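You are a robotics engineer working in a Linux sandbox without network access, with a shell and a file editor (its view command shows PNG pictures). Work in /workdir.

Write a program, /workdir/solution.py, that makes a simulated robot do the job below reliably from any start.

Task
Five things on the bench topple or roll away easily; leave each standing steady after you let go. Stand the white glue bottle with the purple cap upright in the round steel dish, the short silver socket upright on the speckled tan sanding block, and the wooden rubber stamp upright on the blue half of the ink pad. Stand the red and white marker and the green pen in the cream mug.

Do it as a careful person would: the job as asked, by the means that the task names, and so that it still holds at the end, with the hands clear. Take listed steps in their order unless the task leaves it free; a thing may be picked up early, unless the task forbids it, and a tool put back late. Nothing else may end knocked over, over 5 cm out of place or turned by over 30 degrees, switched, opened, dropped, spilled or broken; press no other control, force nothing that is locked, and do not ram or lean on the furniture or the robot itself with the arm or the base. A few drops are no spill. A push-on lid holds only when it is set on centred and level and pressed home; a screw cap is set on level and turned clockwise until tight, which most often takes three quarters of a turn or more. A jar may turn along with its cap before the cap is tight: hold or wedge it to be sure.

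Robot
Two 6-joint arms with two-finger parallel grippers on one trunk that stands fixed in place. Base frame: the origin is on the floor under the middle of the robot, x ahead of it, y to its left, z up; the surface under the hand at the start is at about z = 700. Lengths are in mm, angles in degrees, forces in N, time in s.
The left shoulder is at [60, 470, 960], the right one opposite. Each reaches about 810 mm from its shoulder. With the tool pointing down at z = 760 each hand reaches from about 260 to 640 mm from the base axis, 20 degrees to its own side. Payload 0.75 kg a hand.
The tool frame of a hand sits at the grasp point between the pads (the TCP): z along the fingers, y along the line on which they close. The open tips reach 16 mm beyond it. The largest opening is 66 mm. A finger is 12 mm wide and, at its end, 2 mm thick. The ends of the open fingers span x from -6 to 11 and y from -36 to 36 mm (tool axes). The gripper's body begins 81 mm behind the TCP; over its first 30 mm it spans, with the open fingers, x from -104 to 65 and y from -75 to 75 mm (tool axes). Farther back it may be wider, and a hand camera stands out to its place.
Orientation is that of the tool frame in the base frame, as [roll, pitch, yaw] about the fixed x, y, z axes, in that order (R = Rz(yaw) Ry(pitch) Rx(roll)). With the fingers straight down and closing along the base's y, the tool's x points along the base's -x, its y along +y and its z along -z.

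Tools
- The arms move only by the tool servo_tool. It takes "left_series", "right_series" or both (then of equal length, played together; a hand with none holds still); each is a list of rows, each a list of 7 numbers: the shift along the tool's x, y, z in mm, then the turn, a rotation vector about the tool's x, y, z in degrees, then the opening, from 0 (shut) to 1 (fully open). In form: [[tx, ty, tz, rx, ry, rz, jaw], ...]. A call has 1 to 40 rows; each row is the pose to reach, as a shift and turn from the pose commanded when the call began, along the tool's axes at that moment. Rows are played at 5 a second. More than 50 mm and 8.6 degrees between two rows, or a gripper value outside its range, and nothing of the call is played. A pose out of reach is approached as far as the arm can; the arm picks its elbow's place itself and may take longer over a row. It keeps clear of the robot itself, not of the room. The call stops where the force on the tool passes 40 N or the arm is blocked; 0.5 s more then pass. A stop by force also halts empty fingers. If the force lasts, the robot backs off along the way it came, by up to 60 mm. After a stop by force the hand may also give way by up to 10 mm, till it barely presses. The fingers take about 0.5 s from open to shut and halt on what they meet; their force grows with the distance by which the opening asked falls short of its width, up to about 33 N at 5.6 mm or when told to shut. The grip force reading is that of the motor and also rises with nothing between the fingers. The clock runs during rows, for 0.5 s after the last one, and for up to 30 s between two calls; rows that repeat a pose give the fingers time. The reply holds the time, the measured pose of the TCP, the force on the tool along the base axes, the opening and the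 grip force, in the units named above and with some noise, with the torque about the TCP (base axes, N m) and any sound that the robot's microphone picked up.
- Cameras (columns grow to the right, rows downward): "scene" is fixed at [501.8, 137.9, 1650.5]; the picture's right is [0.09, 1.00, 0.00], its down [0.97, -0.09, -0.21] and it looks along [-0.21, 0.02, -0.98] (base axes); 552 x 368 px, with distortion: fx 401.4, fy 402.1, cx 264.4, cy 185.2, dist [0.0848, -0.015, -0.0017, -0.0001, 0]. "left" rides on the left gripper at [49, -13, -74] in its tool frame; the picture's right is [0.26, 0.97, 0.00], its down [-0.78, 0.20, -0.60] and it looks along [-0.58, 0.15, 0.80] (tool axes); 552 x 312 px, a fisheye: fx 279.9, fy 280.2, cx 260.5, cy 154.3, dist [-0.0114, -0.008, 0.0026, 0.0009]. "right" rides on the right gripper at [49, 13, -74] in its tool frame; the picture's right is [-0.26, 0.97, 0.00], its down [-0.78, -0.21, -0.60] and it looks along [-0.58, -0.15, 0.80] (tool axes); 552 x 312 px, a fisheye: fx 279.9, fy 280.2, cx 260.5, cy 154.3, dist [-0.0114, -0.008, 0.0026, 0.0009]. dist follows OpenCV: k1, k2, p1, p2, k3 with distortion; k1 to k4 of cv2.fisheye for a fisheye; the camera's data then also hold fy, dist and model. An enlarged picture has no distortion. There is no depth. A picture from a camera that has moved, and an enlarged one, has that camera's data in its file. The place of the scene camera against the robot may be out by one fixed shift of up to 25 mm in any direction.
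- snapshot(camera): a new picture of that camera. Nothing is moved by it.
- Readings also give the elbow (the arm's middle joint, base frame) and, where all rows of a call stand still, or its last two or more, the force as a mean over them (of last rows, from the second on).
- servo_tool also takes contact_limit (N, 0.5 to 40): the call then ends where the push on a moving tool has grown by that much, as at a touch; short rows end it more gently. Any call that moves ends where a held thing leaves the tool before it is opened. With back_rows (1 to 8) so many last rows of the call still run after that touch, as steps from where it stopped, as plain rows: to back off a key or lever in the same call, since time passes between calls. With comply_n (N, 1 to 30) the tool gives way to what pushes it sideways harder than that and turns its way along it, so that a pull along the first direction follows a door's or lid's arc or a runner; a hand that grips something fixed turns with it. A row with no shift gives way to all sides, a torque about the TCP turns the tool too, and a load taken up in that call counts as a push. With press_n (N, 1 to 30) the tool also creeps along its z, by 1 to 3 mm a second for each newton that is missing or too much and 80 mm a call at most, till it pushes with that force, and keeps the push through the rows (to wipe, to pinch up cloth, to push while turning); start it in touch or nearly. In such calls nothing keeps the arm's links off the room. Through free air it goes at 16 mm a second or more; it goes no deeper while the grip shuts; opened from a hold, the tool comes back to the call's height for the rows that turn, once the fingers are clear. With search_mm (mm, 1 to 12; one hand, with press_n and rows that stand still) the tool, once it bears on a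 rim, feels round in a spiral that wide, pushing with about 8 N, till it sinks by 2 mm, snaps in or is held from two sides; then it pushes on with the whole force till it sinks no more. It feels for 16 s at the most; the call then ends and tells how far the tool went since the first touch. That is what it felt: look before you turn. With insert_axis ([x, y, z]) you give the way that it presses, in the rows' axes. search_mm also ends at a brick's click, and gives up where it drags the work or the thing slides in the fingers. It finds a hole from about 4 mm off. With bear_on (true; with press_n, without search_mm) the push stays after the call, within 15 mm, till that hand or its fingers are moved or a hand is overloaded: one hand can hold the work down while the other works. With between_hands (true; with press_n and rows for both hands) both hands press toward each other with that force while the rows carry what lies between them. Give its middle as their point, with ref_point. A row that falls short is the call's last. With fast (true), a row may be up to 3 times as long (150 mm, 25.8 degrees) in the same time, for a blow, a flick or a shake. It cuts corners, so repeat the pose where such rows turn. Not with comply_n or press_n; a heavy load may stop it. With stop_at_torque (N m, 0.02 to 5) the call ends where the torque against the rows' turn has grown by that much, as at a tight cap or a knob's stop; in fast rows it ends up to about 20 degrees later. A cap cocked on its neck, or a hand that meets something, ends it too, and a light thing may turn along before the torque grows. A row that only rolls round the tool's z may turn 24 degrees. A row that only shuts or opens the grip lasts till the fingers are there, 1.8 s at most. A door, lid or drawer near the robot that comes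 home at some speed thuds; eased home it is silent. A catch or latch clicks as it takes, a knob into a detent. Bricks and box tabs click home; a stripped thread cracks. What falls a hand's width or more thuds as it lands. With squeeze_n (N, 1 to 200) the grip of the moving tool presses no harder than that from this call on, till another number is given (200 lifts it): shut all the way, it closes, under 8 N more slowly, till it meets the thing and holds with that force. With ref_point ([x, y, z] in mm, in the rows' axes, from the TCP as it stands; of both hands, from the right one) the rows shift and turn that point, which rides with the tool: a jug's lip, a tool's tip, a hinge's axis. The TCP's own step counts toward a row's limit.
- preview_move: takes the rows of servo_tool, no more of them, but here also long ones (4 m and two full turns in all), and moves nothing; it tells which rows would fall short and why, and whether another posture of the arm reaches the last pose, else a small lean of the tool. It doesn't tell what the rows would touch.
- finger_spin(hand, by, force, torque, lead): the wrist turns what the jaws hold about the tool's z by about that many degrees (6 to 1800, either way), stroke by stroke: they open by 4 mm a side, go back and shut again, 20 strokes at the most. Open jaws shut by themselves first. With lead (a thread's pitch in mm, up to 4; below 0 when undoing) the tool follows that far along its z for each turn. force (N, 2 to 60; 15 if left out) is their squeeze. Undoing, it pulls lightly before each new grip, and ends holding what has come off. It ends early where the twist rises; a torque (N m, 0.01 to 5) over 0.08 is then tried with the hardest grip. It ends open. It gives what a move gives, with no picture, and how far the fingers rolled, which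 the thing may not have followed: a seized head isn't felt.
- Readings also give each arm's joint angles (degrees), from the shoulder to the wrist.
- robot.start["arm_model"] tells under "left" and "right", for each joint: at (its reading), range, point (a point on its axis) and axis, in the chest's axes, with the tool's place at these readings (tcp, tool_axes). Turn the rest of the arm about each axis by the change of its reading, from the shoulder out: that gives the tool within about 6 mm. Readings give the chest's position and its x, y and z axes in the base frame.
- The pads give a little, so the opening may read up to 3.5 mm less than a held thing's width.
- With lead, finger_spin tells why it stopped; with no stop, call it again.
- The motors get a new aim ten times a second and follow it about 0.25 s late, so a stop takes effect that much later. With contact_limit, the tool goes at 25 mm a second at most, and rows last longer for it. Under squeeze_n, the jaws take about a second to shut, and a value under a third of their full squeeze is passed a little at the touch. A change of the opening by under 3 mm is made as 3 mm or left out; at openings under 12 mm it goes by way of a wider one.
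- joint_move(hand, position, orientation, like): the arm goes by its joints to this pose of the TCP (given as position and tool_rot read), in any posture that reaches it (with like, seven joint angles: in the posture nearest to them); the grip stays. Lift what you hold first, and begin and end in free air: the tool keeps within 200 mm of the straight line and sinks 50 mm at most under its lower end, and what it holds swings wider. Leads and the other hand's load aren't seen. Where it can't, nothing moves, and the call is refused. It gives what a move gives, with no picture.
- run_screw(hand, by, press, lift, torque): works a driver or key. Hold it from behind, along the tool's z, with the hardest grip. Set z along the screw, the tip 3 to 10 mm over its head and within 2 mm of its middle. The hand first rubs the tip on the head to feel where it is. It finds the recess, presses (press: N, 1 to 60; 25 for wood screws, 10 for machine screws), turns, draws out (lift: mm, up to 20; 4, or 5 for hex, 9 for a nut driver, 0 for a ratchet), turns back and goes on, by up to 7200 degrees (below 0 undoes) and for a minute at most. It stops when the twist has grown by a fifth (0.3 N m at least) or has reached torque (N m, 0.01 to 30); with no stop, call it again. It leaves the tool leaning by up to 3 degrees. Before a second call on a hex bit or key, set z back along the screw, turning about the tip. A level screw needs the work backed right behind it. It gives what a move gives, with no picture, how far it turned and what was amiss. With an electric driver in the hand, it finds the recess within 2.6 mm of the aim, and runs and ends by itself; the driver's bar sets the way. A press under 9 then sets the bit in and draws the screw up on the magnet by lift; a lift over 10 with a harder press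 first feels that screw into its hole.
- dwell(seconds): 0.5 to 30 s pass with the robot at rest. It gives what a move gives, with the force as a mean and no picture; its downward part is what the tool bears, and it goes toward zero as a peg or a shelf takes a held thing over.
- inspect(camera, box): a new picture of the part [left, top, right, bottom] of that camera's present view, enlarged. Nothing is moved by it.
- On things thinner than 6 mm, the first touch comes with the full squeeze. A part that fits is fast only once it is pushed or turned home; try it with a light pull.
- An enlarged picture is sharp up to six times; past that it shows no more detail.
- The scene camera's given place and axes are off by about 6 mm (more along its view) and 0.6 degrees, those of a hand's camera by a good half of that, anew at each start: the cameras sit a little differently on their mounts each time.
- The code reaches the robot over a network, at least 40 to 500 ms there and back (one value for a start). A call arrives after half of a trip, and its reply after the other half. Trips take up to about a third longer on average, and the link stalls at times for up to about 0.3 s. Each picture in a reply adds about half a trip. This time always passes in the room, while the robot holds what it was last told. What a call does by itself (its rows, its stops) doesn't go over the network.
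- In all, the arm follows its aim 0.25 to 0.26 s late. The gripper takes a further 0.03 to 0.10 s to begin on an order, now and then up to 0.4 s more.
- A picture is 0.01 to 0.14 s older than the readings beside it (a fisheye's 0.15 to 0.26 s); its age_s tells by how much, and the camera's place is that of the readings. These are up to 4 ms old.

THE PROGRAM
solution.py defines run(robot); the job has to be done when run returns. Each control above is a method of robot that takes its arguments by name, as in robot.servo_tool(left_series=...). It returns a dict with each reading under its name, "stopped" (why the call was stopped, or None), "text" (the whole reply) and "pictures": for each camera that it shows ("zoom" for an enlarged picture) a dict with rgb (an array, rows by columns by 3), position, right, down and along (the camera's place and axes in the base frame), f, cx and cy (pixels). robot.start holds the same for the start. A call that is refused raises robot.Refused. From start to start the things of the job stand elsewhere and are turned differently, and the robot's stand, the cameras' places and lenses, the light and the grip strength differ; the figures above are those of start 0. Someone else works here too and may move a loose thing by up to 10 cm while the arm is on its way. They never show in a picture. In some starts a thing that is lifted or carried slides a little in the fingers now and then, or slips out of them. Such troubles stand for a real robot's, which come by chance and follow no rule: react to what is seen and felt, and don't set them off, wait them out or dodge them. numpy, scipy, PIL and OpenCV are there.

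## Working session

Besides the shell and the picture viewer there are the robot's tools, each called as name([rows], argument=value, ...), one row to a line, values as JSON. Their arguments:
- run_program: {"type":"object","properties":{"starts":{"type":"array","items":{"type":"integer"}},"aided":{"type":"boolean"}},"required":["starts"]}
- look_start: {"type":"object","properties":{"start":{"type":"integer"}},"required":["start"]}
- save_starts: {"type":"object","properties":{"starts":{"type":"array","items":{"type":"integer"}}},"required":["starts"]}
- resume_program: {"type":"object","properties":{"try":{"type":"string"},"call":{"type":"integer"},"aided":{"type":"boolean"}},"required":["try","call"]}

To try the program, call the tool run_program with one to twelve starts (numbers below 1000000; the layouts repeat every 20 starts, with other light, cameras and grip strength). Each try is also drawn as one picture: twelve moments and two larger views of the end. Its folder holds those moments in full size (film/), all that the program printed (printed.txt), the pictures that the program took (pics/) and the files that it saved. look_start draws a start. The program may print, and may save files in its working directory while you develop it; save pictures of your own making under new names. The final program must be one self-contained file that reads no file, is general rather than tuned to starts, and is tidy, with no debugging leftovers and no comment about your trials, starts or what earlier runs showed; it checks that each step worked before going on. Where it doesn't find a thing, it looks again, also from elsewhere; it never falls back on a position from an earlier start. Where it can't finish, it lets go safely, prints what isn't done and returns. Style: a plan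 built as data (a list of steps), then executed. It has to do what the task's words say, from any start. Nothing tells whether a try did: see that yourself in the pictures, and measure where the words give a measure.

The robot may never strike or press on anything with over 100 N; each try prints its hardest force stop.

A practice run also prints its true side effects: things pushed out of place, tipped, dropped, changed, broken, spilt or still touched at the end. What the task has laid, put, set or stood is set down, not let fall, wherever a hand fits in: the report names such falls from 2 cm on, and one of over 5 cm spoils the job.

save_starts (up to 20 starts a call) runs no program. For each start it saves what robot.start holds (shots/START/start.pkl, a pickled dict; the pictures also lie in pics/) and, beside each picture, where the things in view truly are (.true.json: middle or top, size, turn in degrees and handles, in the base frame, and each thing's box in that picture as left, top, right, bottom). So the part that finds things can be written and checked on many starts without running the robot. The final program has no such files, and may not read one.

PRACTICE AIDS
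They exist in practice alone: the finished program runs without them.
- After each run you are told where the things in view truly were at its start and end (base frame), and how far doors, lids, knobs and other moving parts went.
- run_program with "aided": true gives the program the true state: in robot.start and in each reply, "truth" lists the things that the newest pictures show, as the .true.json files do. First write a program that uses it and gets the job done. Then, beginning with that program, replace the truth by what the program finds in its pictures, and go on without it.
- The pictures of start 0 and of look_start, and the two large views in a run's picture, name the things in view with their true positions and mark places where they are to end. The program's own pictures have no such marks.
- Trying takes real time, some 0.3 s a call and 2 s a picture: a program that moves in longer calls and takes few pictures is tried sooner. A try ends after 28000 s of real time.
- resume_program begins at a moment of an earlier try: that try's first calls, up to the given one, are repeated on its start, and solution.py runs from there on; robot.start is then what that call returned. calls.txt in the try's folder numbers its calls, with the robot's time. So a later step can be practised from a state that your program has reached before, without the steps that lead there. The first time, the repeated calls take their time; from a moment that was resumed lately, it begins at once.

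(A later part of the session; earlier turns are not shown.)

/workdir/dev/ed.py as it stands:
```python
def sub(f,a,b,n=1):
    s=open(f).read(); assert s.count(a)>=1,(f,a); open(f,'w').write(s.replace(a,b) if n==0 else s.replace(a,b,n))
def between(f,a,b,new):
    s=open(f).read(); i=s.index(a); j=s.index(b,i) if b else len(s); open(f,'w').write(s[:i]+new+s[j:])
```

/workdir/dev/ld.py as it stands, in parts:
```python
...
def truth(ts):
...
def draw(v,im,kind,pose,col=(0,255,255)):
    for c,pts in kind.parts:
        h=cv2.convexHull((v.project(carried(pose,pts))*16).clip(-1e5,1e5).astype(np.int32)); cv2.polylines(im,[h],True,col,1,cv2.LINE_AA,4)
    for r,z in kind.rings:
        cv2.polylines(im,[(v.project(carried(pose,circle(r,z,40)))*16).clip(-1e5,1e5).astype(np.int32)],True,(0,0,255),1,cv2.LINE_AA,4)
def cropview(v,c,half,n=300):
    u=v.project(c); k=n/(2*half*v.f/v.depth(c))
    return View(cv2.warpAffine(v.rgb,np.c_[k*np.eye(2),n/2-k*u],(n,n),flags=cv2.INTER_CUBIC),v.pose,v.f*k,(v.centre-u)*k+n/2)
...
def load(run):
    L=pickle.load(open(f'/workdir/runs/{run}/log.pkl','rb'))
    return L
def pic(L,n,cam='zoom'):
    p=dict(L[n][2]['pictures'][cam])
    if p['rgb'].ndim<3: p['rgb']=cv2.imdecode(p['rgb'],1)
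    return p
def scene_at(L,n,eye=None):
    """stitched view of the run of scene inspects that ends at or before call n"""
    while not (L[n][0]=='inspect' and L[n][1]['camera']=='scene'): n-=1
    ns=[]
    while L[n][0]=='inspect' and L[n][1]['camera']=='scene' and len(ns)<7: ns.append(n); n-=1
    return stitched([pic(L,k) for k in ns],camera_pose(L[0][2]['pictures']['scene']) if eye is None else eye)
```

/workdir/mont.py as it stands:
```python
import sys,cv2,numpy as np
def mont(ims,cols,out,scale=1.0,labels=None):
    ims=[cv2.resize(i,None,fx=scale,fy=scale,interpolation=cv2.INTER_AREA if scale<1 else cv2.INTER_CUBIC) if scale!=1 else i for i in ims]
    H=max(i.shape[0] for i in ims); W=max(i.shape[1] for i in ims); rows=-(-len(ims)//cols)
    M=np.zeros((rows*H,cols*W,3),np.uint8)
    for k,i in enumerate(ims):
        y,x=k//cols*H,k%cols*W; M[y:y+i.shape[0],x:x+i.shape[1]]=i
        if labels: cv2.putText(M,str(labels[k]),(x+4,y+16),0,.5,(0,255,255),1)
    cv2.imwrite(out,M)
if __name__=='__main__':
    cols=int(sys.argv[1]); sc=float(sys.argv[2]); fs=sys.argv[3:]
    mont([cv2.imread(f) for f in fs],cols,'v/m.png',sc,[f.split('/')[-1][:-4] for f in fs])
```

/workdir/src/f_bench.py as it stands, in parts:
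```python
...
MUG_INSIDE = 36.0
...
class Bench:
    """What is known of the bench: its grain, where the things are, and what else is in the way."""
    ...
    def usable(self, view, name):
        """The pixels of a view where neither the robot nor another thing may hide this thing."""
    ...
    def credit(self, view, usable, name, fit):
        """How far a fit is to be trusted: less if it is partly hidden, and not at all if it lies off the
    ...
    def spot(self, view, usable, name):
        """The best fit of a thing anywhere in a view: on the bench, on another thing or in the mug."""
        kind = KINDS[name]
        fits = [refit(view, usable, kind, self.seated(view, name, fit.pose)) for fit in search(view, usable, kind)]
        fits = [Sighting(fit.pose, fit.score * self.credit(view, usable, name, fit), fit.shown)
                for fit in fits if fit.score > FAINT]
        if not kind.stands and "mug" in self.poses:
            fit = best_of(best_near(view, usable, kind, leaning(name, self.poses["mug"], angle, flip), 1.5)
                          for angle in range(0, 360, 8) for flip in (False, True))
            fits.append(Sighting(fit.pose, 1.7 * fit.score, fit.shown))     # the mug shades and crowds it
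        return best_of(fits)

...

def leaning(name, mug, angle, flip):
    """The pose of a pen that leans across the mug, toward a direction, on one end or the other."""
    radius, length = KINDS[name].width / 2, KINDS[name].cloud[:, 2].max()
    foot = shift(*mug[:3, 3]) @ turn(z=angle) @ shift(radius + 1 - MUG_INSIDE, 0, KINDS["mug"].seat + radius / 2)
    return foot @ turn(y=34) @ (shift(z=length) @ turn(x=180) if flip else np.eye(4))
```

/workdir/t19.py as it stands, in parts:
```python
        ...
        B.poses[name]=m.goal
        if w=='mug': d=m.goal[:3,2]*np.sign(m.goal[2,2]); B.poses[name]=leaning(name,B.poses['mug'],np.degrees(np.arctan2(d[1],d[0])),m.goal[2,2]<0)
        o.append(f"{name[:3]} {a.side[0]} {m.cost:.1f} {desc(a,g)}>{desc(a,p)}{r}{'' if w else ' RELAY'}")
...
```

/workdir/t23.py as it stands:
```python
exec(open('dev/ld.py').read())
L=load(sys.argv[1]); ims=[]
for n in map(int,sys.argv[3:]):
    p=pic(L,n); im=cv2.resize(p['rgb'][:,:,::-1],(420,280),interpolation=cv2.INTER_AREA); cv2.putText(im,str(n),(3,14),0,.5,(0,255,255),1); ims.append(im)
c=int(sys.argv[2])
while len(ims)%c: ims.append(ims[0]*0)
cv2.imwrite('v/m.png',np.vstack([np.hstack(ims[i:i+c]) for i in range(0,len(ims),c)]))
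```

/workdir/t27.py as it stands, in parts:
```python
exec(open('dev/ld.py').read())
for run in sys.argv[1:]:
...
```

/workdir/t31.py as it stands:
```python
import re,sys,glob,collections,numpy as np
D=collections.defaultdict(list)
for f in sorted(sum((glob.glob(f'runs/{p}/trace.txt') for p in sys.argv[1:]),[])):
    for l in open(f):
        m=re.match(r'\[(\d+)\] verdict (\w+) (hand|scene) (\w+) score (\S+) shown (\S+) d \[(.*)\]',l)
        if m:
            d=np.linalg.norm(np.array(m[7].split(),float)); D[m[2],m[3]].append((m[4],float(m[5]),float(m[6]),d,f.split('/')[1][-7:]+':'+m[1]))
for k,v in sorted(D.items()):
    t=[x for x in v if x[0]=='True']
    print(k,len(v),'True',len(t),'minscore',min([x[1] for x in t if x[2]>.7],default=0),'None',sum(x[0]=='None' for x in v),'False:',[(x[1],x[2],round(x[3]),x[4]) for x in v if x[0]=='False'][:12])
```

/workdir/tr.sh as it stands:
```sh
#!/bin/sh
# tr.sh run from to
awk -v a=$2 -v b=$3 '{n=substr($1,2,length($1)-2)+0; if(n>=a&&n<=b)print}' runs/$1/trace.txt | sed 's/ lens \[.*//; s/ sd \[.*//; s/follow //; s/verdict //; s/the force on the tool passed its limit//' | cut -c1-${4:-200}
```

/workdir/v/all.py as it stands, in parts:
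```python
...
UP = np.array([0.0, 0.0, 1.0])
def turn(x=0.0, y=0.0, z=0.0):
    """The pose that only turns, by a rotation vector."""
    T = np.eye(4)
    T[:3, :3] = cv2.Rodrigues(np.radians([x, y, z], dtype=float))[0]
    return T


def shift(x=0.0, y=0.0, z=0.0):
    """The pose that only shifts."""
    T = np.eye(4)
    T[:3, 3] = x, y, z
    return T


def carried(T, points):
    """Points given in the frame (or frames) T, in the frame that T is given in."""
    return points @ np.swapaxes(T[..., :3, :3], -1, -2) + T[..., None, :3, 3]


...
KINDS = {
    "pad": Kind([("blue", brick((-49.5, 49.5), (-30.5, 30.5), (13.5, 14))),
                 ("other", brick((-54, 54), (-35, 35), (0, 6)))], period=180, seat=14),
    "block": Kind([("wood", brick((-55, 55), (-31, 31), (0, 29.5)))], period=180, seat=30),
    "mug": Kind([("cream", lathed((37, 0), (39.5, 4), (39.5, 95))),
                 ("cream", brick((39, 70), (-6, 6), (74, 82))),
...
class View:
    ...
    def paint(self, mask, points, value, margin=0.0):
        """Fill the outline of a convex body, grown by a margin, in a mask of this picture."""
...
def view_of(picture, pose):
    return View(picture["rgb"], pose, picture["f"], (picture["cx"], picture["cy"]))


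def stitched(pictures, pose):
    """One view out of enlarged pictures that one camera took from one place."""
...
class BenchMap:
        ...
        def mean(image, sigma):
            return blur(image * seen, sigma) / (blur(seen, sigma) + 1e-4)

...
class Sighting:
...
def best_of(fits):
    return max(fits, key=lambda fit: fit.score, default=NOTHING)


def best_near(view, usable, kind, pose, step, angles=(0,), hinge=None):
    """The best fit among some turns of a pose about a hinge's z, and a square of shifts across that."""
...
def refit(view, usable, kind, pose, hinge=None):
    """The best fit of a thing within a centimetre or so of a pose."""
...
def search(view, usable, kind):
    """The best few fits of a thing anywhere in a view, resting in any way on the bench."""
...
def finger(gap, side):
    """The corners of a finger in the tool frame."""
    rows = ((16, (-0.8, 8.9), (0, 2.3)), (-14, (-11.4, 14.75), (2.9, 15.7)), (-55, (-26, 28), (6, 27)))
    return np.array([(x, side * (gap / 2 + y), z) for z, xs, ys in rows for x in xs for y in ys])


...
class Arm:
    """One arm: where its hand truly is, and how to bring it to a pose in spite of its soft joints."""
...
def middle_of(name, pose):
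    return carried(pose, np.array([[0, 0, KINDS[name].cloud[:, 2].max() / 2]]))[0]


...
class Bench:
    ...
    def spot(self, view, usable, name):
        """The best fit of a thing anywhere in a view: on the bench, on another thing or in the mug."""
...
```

```bash
cd /workdir; for s in 5 6 7 8; do echo == $s; grep -h "TRUTH\|touch_down\|EXC\|STOPPED\|FAILED\|set_fingers 0.0" runs/008_start$s/trace.txt | sed 's/ after.*//' | cut -c1-110 | tr '\n' ';' | cut -c1-1700; echo; done; python3 t31.py '008*'
```

```text
== 5
[23] set_fingers 0.0 -> 29.0;[40] touch_down 0.3;[41] TRUTH glue bottle [509 -47 792] -> [510 -45 787] tilt 0;[66] set_fingers 0.0 -> 29.0;[86] touch_down 1.5;[112] set_fingers 0.0 -> 24.6;[130] touch_down 0.4;[154] set_fingers 0.0 -> 27.8;[171] touch_down -0.4;[198] touch_down 0.6;[200] set_fingers 0.0 -> 15.4;[222] touch_down -6.0;[223] TRUTH marker pen [473 201 775] -> [469 196 771] tilt 66;[250] touch_down 0.8;[252] set_fingers 0.0 -> 8.3;[272] touch_down -5.9;[273] TRUTH pen [461 223 778] -> [453 203 773] tilt 66;[311] look FAILED;[347] look FAILED;[383] look FAILED;[419] look FAILED;[455] look FAILED;[491] look FAILED;

== 6
[22] set_fingers 0.0 -> 28.9;[36] touch_down 15.9;[61] set_fingers 0.0 -> 22.1;[80] touch_down 1.5;[104] set_fingers 0.0 -> 28.3;[122] touch_down -1.2;[140] TRUTH marker pen [237 -31 709] -> [304 -47 709] tilt 18;[169] touch_down 0.2;[171] set_fingers 0.0 -> 15.6;[191] touch_down -5.0;[192] TRUTH marker pen [441 131 774] -> [439 126 773] tilt 70;[218] touch_down 0.6;[220] set_fingers 0.0 -> 10.9;[240] touch_down -4.1;[241] TRUTH marker pen [439 126 773] -> [444 124 772] tilt 69;[241] TRUTH pen [431 156 780] -> [432 136 767] tilt 63;

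== 7
[23] set_fingers 0.0 -> 28.9;[40] touch_down -0.0;[65] set_fingers 0.0 -> 21.9;[83] touch_down 1.4;[110] set_fingers 0.0 -> 28.1;[128] touch_down -0.4;[147] TRUTH marker pen [298 -234 709] -> [275 -183 709] tilt 0;[169] look FAILED;[172] look FAILED;[177] touch_down 1.3;[179] set_fingers 0.0 -> 15.4;[200] touch_down None;[201] TRUTH marker pen [429 -66 774] -> [427 -60 772] tilt 67;[230] touch_down 1.0;[232] set_fingers 0.0 -> 9.7;[254] touch_down -3.4;[255] TRUTH marker pen [427 -60 772] -> [422 -64 772] tilt 68;[255] TRUTH pen [451 -72 781] -> [439 -61 766] tilt 65;

== 8
[24] set_fingers 0.0 -> 28.8;[46] touch_down 0.5;[73] set_fingers 0.0 -> 24.2;[93] touch_down 0.6;[119] set_fingers 0.0 -> 28.6;[136] touch_down -0.4;[165] touch_down 0.8;[167] set_fingers 0.0 -> 15.6;[188] touch_down -6.3;[217] touch_down 0.9;[219] set_fingers 0.0 -> 11.0;[241] touch_down -4.3;[242] TRUTH marker pen [516 193 772] -> [516 182 769] tilt 72;[242] TRUTH pen [504 200 782] -> [499 175 765] tilt 55;

('block', 'hand') 12 True 11 minscore 0.84 None 1 False: []
('block', 'scene') 1 True 1 minscore 0 None 0 False: []
('bottle', 'hand') 20 True 20 minscore 0.68 None 0 False: []
('dish', 'hand') 12 True 7 minscore 0 None 5 False: []
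('dish', 'scene') 5 True 5 minscore 0.9 None 0 False: []
('marker', 'hand') 18 True 16 minscore 0.76 None 0 False: [(0.01, 1.0, 9, '_start6:142'), (0.08, 1.0, 20, '_start7:148')]
('marker', 'scene') 4 True 2 minscore 0.79 None 2 False: []
('mug', 'hand') 24 True 19 minscore 0 None 4 False: [(0.15, 0.12, 14, '_start7:240')]
('mug', 'scene') 5 True 5 minscore 0.8 None 0 False: []
('pad', 'hand') 12 True 12 minscore 0 None 0 False: []
('pen', 'hand') 16 True 16 minscore 0.6 None 0 False: []
('socket', 'hand') 16 True 16 minscore 0.57 None 0 False: []
('stamp', 'hand') 16 True 16 minscore 0.91 None 0 False: []
```

View /workdir/runs/008_start5/film.png

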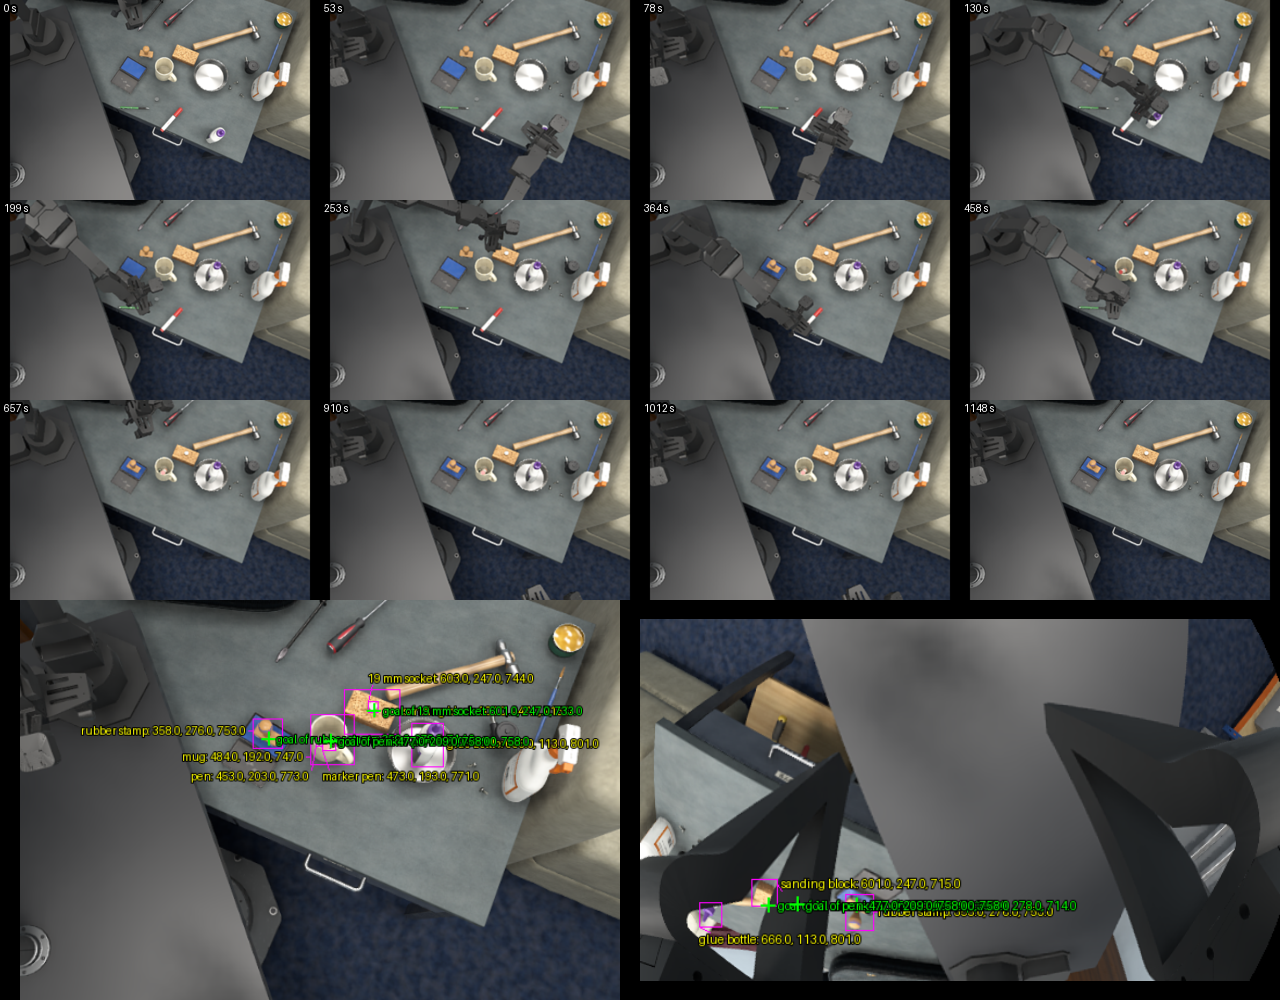

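```bash
cd /workdir && cat > t33.py <<'E'
exec(open('dev/ld.py').read())
ims=[]
for run in sys.argv[1:]:
    L=load(run); n=[i for i,l in enumerate(L) if l[0]=='inspect' and l[1]['camera']=='scene'][-1]
    v=scene_at(L,n,L[0][2]['eye']); st=[l[2]['state'] for l in L if 'state' in l[2] and 'mug' in l[2]['state']['poses']][-1]
    w=cropview(v,st['poses']['mug'][:3,3]+(0,0,95),85,300); im=w.rgb[:,:,::-1].copy(); cv2.putText(im,run[4:],(3,14),0,.5,(0,255,255),1); ims.append(im)
while len(ims)%4: ims.append(ims[0]*0)
cv2.imwrite('v/m.png',np.vstack([np.hstack(ims[i:i+4]) for i in range(0,len(ims),4)]))
E
python3 t33.py 007_start1 007_start2 007_start3 007_start4 008_start5 008_start6 008_start7 008_start8
cat > t34.py <<'E'
exec(open('dev/ld.py').read())
# true pose of the held thing against the believed one, in the tool frame
for run in sys.argv[1:]:
    L=load(run); last=None
    for n,(c,k,o) in enumerate(L):
        st=o.get('state')
        if not st or 'truth' not in o: continue
        T=truth(o['truth'])
        if not st['held']:
            offs=[T[m][0]-middle_of(m,p) for m,p in st['poses'].items() if m in T and m in('bottle','socket','stamp','block','marker','pen') and np.linalg.norm(T[m][0]-middle_of(m,p))<30]
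            if offs: off=np.median(offs,axis=0)
            continue
        m=st['held']
        if m not in T: print(run,n,m,'unseen'); continue
        P=st['pose']@st['hold']; d=T[m][0]-middle_of(m,P)-off
        tilt=np.degrees(np.arccos(abs(P[2,2]))); tilt=tilt if KINDS[m].stands else 90-tilt
        if np.linalg.norm(d)>3.5 or abs(tilt-T[m][2])>4: print(run,n,m,'d',d.round(0),'tool',(d@st['pose'][:3,:3]).round(0),'tilt',round(tilt),T[m][2],'gap',st['gap'])
E
python3 t34.py 007_start1 007_start2 007_start3 007_start4 008_start5 008_start6 008_start7 008_start8
```

```text
007_start2 246 pen d [-1. -5.  2.] tool [4. 1. 3.] tilt 83 88 gap 8.1
007_start2 249 pen d [-2. -4.  2.] tool [3. 1. 3.] tilt 84 89 gap 8.1
007_start2 252 pen d [-1. -5.  1.] tool [3. 0. 4.] tilt 84 89 gap 8.1
007_start2 265 pen d [ 1. -1. -7.] tool [3. 3. 6.] tilt 1 8 gap 8.3
007_start2 267 pen d [ 1.  0. -7.] tool [3. 2. 6.] tilt 0 9 gap 8.3
007_start2 269 pen d [ 1. -1. -7.] tool [2. 3. 6.] tilt 0 9 gap 8.3
007_start3 67 socket d [ 2.  3. -0.] tool [-3. -1.  1.] tilt 0 1 gap 21.9
007_start3 69 socket d [ 2.  3. -1.] tool [-3. -0.  2.] tilt 0 0 gap 21.9
007_start3 210 pen d [-2.  2. -1.] tool [ 0. -2.  2.] tilt 72 79 gap 8.8
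007_start3 213 pen d [-2.  2. -0.] tool [ 0. -2.  2.] tilt 72 79 gap 8.8
007_start3 216 pen d [-2.  1.  1.] tool [ 1. -2.  1.] tilt 72 78 gap 8.8
008_start5 71 bottle d [-2.  3. -2.] tool [ 3.  2. -1.] tilt 1 0 gap 29.0
008_start6 28 bottle d [  3.  -0. -16.] tool [ 7. -2. 14.] tilt 1 3 gap 28.3
008_start6 30 bottle d [  2.   0. -15.] tool [ 7. -1. 13.] tilt 0 3 gap 28.3
008_start6 32 bottle d [  3.   0. -15.] tool [ 7. -1. 14.] tilt 0 3 gap 28.3
008_start6 68 socket d [-1.  1. -1.] tool [ 2. -1.  0.] tilt 0 6 gap 21.9
008_start6 70 socket d [-2.  2. -1.] tool [ 3. -1. -0.] tilt 0 7 gap 21.9
008_start6 72 socket d [-1.  1. -1.] tool [ 2. -0. -0.] tilt 0 7 gap 21.9
008_start7 27 bottle d [-4. -1. -0.] tool [ 4.  0. -1.] tilt 0 0 gap 28.9
008_start7 31 bottle d [-4. -2.  0.] tool [ 4. -0. -1.] tilt 0 0 gap 28.9
008_start8 30 bottle d [-3.  5. -0.] tool [ 4. -0. -4.] tilt 0 1 gap 28.8
008_start8 33 bottle d [-4.  5.  0.] tool [ 4. -1. -4.] tilt 0 1 gap 28.8
008_start8 36 bottle d [-3.  5.  0.] tool [ 4. -0. -4.] tilt 0 1 gap 28.8
008_start8 82 socket d [ 3. -1.  0.] tool [-3. -0.  1.] tilt 0 0 gap 24.2
```

View /workdir/v/m.png

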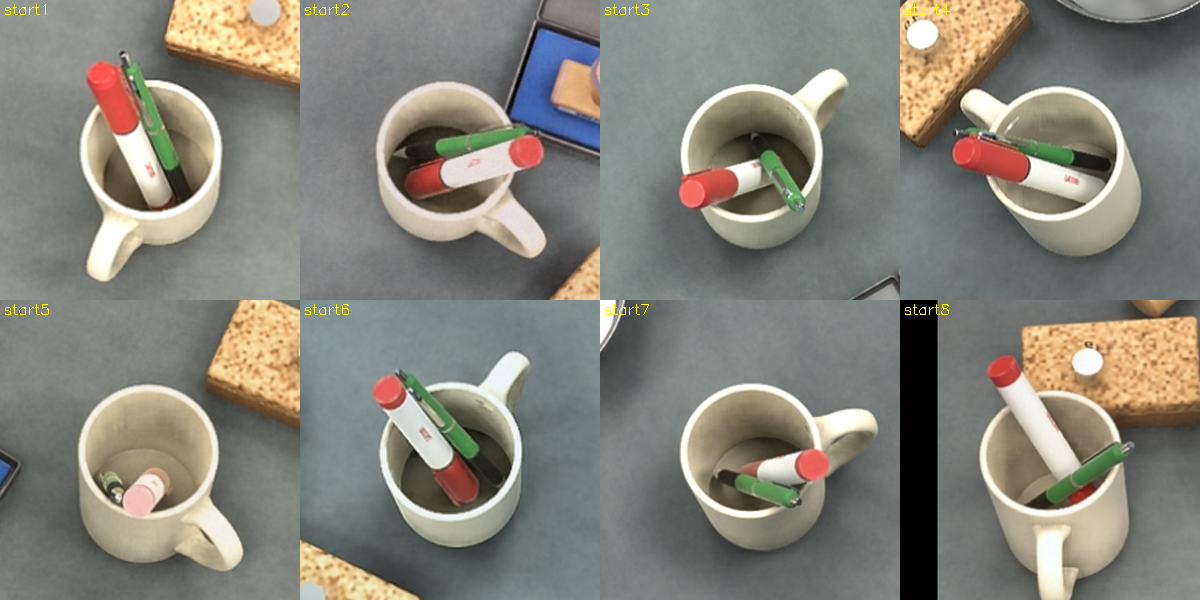

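```bash
cd /workdir && ./tr.sh 008_start6 10 38 190 | grep -v believe; python3 t23.py 008_start6 3 20 28 32
```

```text
[10] r p40 at [330 -169 990] miss [0.3 1.1 0.1] dq [0.06 0.34 -0.51 0.03 0.36 -0.02] h [-1 1 -1 1 1 1] gap 66.0 F [-6 -5 -1]
[12] set_fingers 53 -> 52.9
[13] r p40 at [267 -132 923] miss [-0.7 -0.9 0.2] dq [0.10 -0.30 0.43 -0.13 -0.25 0.08] h [1 -1 1 -1 -1 1] gap 52.9 F [4 17 -2]
[14] bottle hand True score 0.73 shown 1.00 d [3.4 0.3 0.0]
[15] r p12 at [291 -141 891] miss [0.4 1.1 0.9] dq [-0.12 -0.01 -0.33 0.30 0.05 0.07] h [-1 1 1 -1 -1 1] gap 52.9 F [-0 2 6]
[16] bottle hand True score 0.71 shown 1.00 d [0.0 0.3 0.0]
[17] r p12 at [305 -149 867] miss [0.1 0.0 0.3] dq [-0.11 -0.19 0.13 0.13 -0.28 -0.09] h [-1 1 1 -1 -1 1] gap 52.9 F [-1 2 6]
[18] bottle hand True score 0.72 shown 1.00 d [0.0 0.0 0.0]
[19] r p12 at [314 -157 848] miss [-0.8 -1.6 -0.7] dq [0.06 0.01 0.23 -0.03 0.16 -0.07] h [-1 1 1 -1 -1 1] gap 52.9 F [-2 -0 5]
[20] bottle hand True score 0.68 shown 1.00 d [0.6 -0.3 0.0]
[21] set_fingers 20 -> 28.9
[22] set_fingers 0.0 -> 28.9
[23] r p12 touch at [315 -159 859] miss [-0.6 -1.2 -2.1] dq [-0.16 0.06 0.23 0.38 -0.29 -0.30] h [-1 -1 -1 1 1 -1] gap 28.3 F [-0 -0 -12]
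[24] r p28 at [314 -161 886] miss [-1.0 -2.0 -2.8] dq [-0.09 0.20 0.24 0.31 0.03 -0.11] h [-1 -1 -1 1 1 -1] gap 28.3 F [1 -0 -12]
[26] r p28 at [507 -35 977] miss [1.5 1.3 0.0] dq [-0.02 0.20 -0.19 -0.01 -0.42 -0.34] h [-1 1 -1 1 -1 -1] gap 28.3 F [-3 -2 2]
[27] r p28 at [506 -38 916] miss [0.5 -1.6 -0.8] dq [-0.08 0.03 -0.01 -0.27 0.29 0.06] h [1 1 1 -1 -1 1] gap 28.3 F [2 3 4]
[28] dish hand True score 0.23 shown 0.14 d [-0.1 -0.2 0.0]
[29] r p12 at [504 -36 907] miss [-1.0 -0.0 0.4] dq [0.10 -0.17 0.21 -0.16 -0.03 0.41] h [1 1 1 -1 -1 1] gap 28.3 F [2 2 5]
[30] dish hand True score 0.24 shown 0.15 d [0.3 -0.1 0.0]
[31] r p12 at [505 -36 881] miss [-0.7 0.5 0.5] dq [0.15 0.01 -0.19 -0.32 0.36 0.19] h [-1 1 1 -1 -1 1] gap 28.3 F [3 3 4]
[32] dish hand True score 0.33 shown 0.21 d [0.1 -0.0 0.0]
[33] felt [-0.4 -1.6 -0.3] z 879.1
[35] felt [-0.4 -3.4 0.8] z 876.5
[36] touch_down 15.9 after [0.1 2.3 16.1]
[37] set_fingers 51 -> 51.4
[38] r p12 touch at [467 -66 951] miss [0.9 1.0 0.4] dq [0.02 0.12 -0.18 -0.09 -0.19 0.12] h [1 -1 1 0 1 0] gap 51.4 F [14 15 -3]
```

View /workdir/v/m.png

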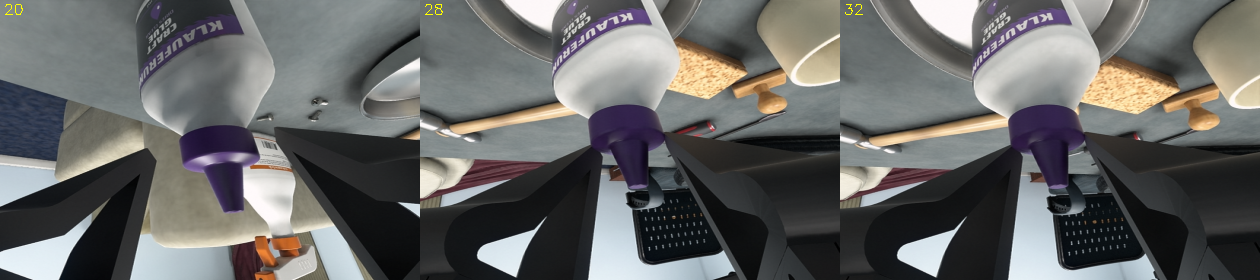

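```bash
cd /workdir && cat > t35.py <<'E'
exec(open('dev/ld.py').read())
ims=[]
ang=np.array([-90,-60,-45,-30,-20,-10,0,10,20,30,45,60,90]); print(ang)
for run in sys.argv[1:]:
    L=load(run); last=None
    for n,(c,k,o) in enumerate(L):
        st=o.get('state')
        if not st or not st['held']: last=None if st else last; continue
        if last: continue
        last=m=st['held']; kind=KINDS[m]
        if kind.rings: continue
        tool=st['pose']; v=view_of(pic(L,n),tool@st['lens'])
        for side in (-1,1): v.paint(v.open,carried(tool,finger(st['gap'],side)),0,2.0)
        P=tool@st['hold']; grip=min(carried(st['hold'],np.outer(kind.grips,UP)),key=np.linalg.norm)
        hinge=tool@shift(*grip)@turn(x=90)
        fs=[best_near(v,v.open,kind,P,2.0,[a],hinge) for a in ang]
        far=(carried(st['hold'],kind.cloud).mean(0)-grip)
        print(run[4:],n,m[:3],'far',far.round(0)[[0,2]],np.array([f.score for f in fs]),'sh %.1f'%fs[6].shown)
        im=v.rgb[:,:,::-1].copy(); draw(v,im,kind,P); im=cv2.resize(im,(300,200),interpolation=cv2.INTER_AREA); cv2.putText(im,f'{run[4:]} {n}',(3,14),0,.5,(0,255,255),1); ims.append(im)
while len(ims)%4: ims.append(ims[0]*0)
cv2.imwrite('v/m.png',np.vstack([np.hstack(ims[i:i+4]) for i in range(0,len(ims),4)]))
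E
python3 t35.py 007_start1 008_start6 008_start7 008_start8
```

```text
[-90 -60 -45 -30 -20 -10   0  10  20  30  45  60  90]
start1 30 bot far [35. 51.] [-0.    0.74  0.67  0.68  0.67  0.71  0.77  0.7   0.54  0.44  0.37  0.46  0.26] sh 0.8
start1 142 sta far [ 8. 30.] [0.35 0.09 0.11 0.13 0.37 0.81 0.93 0.82 0.36 0.32 0.56 0.39 0.14] sh 0.9
start1 189 mar far [-40.  23.] [0.33 0.44 0.24 0.29 0.35 0.41 0.61 0.54 0.43 0.38 0.35 0.37 0.45] sh 0.7
start1 240 pen far [-43.  18.] [0.22 0.33 0.33 0.36 0.41 0.47 0.67 0.44 0.42 0.37 0.27 0.21 0.14] sh 0.6
start6 28 bot far [35. 51.] [-0.03  0.06  0.53  0.55  0.54  0.63  0.71  0.68  0.58  0.44  0.36  0.36  0.33] sh 0.9
start6 109 sta far [ 8. 30.] [0.34 0.15 0.12 0.16 0.35 0.66 0.9  0.79 0.41 0.33 0.39 0.34 0.15] sh 0.8
start6 177 mar far [-38.  10.] [0.03 0.03 0.06 0.36 0.58 0.59 0.61 0.36 0.23 0.18 0.1  0.01 0.  ] sh 0.9
start6 226 pen far [-46.   6.] [0.27 0.31 0.37 0.28 0.33 0.48 0.54 0.61 0.55 0.39 0.32 0.2  0.22] sh 0.5
start7 27 bot far [15. 60.] [0.58 0.67 0.62 0.66 0.66 0.7  0.77 0.64 0.54 0.53 0.48 0.38 0.28] sh 0.8
start7 115 sta far [17. 26.] [0.45 0.37 0.49 0.57 0.66 0.82 0.94 0.87 0.69 0.39 0.33 0.4  0.29] sh 0.9
start7 185 mar far [-34.  20.] [ 0.07 -0.03  0.02  0.1   0.47  0.68  0.71  0.55  0.4   0.24  0.13  0.08  0.01] sh 0.8
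start7 237 pen far [-40.  23.] [0.09 0.2  0.43 0.28 0.42 0.36 0.31 0.25 0.19 0.17 0.13 0.13 0.09] sh 0.3
start8 30 bot far [43. 45.] [-0.    0.38  0.49  0.6   0.62  0.6   0.58  0.56  0.5   0.43  0.33  0.32  0.31] sh 0.8
start8 123 sta far [ 2. 31.] [0.11 0.09 0.08 0.12 0.28 0.68 0.91 0.78 0.47 0.51 0.4  0.19 0.19] sh 0.7
start8 173 mar far [-36.  15.] [ 0.03 -0.07  0.03  0.23  0.73  0.67  0.69  0.43  0.31  0.16  0.17  0.03 -0.  ] sh 0.8
start8 225 pen far [-40.  23.] [0.17 0.31 0.27 0.38 0.34 0.37 0.37 0.37 0.35 0.25 0.21 0.16 0.11] sh 0.5
```

View /workdir/v/m.png

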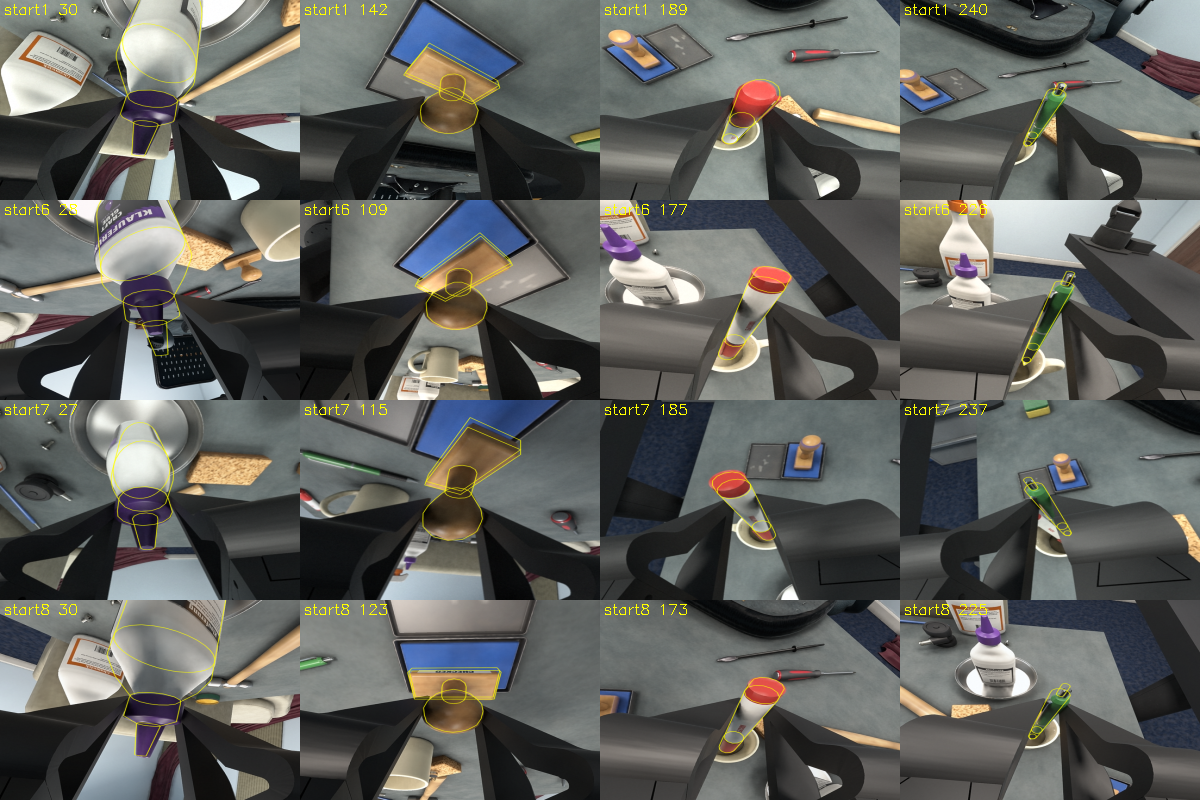

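```bash
cd /workdir && python3 - <<'E'
exec(open('dev/ed.py').read())
F='src/f_bench.py'
between(F,'def leaning(',None,'''def leanings(name, mug):
    """Poses of a pen that stands in the mug, on one end or the other, and leans on its rim."""
    radius, length = KINDS[name].width / 2, KINDS[name].cloud[:, 2].max()
    reach = MUG_INSIDE - radius - 1
    for foot in (-1, 0), (-0.6, 0.8), (-0.6, -0.8), (-0.35, 0):
        x, y = reach * np.array(foot)
        lean = np.degrees([np.arctan2(-y, reach - x), np.arctan2(np.hypot(reach - x, y), 85)])
        pose = shift(x, y, KINDS["mug"].seat + radius / 2) @ turn(z=lean[0]) @ turn(y=lean[1])
        for angle in range(0, 360, 15):
            for end in np.eye(4), shift(z=length) @ turn(x=180):
                yield shift(*mug[:3, 3]) @ turn(z=angle) @ pose @ end


''')
sub(F,'''            fit = best_of(best_near(view, usable, kind, leaning(name, self.poses["mug"], angle, flip), 1.5)
                          for angle in range(0, 360, 8) for flip in (False, True))
''','''            fit = best_of(best_near(view, usable, kind, pose, 1.2) for pose in leanings(name, self.poses["mug"]))
''')
sub('t19.py',"B.poses[name]=leaning(name,B.poses['mug'],np.degrees(np.arctan2(d[1],d[0])),m.goal[2,2]<0)","B.poses[name]=max(leanings(name,B.poses['mug']),key=lambda p:p[:3,2]@m.goal[:3,2])")
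E
cat > t36.py <<'E'
exec(open('dev/ld.py').read())
ims=[]
for run in sys.argv[1:]:
    L=load(run); n=[i for i,l in enumerate(L) if l[0]=='inspect' and l[1]['camera']=='scene']; k=0
    while k+1<len(n) and n[k+1]==n[k]+1: k+=1
    class R: start=L[0][2]
    arms=[Arm(R,h) for h in ('left','right')]; B=Bench(R,arms); B.eye=L[0][2]['eye']
    for a in arms: a.reading=a.rest
    sts=[l[2]['state'] for l in L if 'state' in l[2] and 'mug' in l[2]['state']['poses']]; o=[]
    for which in (0,1):
        v=stitched([pic(L,i) for i in n[:k+1]],B.eye) if which==0 else scene_at(L,n[-1],B.eye)
        B.poses={m:p for m,p in sts[-which]['poses'].items() if m not in('pen','marker')}
        for name in('marker','pen'):
            kind=KINDS[name]; u=B.usable(v,name); t=time.time()
            a=best_of(best_near(v,u,kind,p,1.2) for p in leanings(name,B.poses['mug'])); t=time.time()-t
            fs=[refit(v,u,kind,f.pose) for f in search(v,u,kind)]; b=best_of(Sighting(f.pose,f.score*B.credit(v,u,name,f),f.shown) for f in fs)
            o.append(f"{name[:3]} in {a.score:.2f}/{a.shown:.1f} out {b.score:.2f}/{b.shown:.1f}")
            B.poses[name]=(b,a)[which].pose
        if which:
            w=cropview(v,B.poses['mug'][:3,3]+(0,0,95),85,200); im=w.rgb[:,:,::-1].copy()
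            for name in('marker','pen'): draw(w,im,KINDS[name],B.poses[name])
            ims.append(im)
    print(run,' | '.join(o),round(t,1))
while len(ims)%4: ims.append(ims[0]*0)
cv2.imwrite('v/m.png',np.vstack([np.hstack(ims[i:i+4]) for i in range(0,len(ims),4)]))
E
python3 t36.py 007_start1 007_start2 007_start3 007_start4 008_start5 008_start6 008_start7 008_start8
```

```text
007_start1 mar in 0.01/1.0 out 0.83/1.0 | pen in 0.05/1.0 out 0.76/1.0 | mar in 0.70/0.9 out 0.56/1.0 | pen in 0.68/0.8 out 0.67/0.9 1.0
007_start2 mar in 0.05/0.9 out 0.83/1.0 | pen in 0.07/1.0 out 0.74/1.0 | mar in 0.67/0.9 out 0.36/0.8 | pen in 0.66/0.7 out 0.49/0.9 1.1
007_start3 mar in 0.03/0.6 out 0.78/1.0 | pen in 0.13/0.9 out 0.77/1.0 | mar in 0.69/0.8 out 0.35/0.9 | pen in 0.41/0.5 out 0.21/0.7 1.1
007_start4 mar in 0.04/0.7 out 0.74/1.0 | pen in 0.07/1.0 out 0.79/1.0 | mar in 0.69/0.9 out 0.58/0.9 | pen in 0.49/0.7 out 0.46/0.5 1.0
008_start5 mar in 0.02/1.0 out 0.83/1.0 | pen in 0.05/1.0 out 0.74/1.0 | mar in 0.46/0.7 out 0.27/1.0 | pen in 0.16/1.0 out 0.00/1.0 1.1
008_start6 mar in 0.03/0.6 out 0.78/1.0 | pen in 0.14/0.9 out 0.74/1.0 | mar in 0.79/1.0 out 0.45/0.7 | pen in 0.51/0.9 out 0.46/0.8 1.2
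008_start7 mar in 0.03/0.6 out 0.80/1.0 | pen in 0.14/0.9 out 0.78/1.0 | mar in 0.40/0.7 out 0.28/1.0 | pen in 0.36/0.3 out 0.19/0.5 1.1
008_start8 mar in 0.02/1.0 out 0.82/1.0 | pen in 0.05/0.6 out 0.75/1.0 | mar in 0.49/0.5 out 0.39/0.5 | pen in 0.75/0.5 out 0.42/0.5 1.2
```

View /workdir/v/m.png

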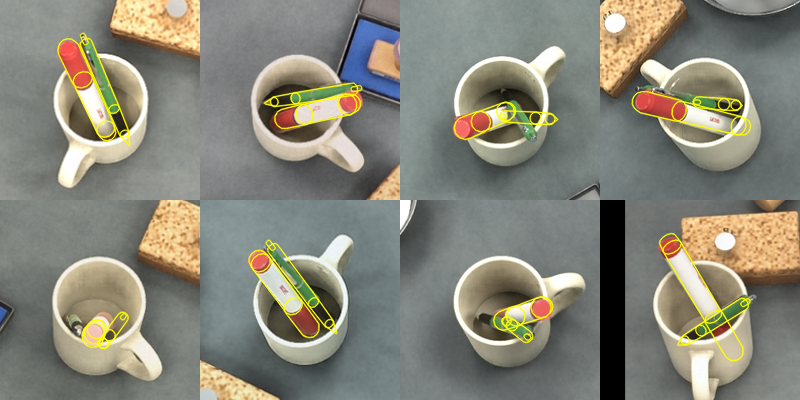

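```bash
cd /workdir && cat > t37.py <<'E'
exec(open('dev/ld.py').read())
L=load('008_start5'); ims=[]
class R: start=L[0][2]
arms=[Arm(R,h) for h in ('left','right')]; B=Bench(R,arms)
for n,(c,k,o) in enumerate(L):
    st=o.get('state')
    if not st or not 285<n<320: continue
    tool=st['pose']; v=view_of(pic(L,n),tool@st['lens'])
    for side in (-1,1): v.paint(v.open,carried(tool,finger(st['gap'],side)),0,2.0)
    B.poses=dict(st['poses']); f=B.spot(v,B.usable(v,'pen'),'pen'); print(n,st['side'],round(f.score,2),round(f.shown,2),middle_of('pen',f.pose),f.pose[2,2].round(2))
    im=v.rgb[:,:,::-1].copy(); draw(v,im,KINDS['pen'],f.pose); im=cv2.resize(im,(360,240),interpolation=cv2.INTER_AREA); cv2.putText(im,f'{n}',(3,14),0,.5,(0,255,255),1); ims.append(im)
while len(ims)%4: ims.append(ims[0]*0)
cv2.imwrite('v/m.png',np.vstack([np.hstack(ims[i:i+4]) for i in range(0,len(ims),4)]))
E
python3 t37.py
```

```text
288 left 0.02 0.0 [481.01 205.17 772.54] -0.85
290 left 0.16 0.0 [462.82 212.55 772.54] -0.85
292 left 0.0 0.0 [488.5  224.67 770.5 ] 0.82
295 left 0.59 0.6 [453.4  225.06 776.6 ] -0.9
298 left 0.0 0.0 [488.5  224.67 770.5 ] 0.82
303 right 0.0 0.0 [488.5  224.67 770.5 ] 0.82
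305 right 0.0 0.0 [488.5  224.67 770.5 ] 0.82
307 right 0.0 0.0 [488.5  224.67 770.5 ] 0.82
309 right 0.0 0.0 [488.5  224.67 770.5 ] 0.82
311 right 0.0 0.0 [488.5  224.67 770.5 ] 0.82
```

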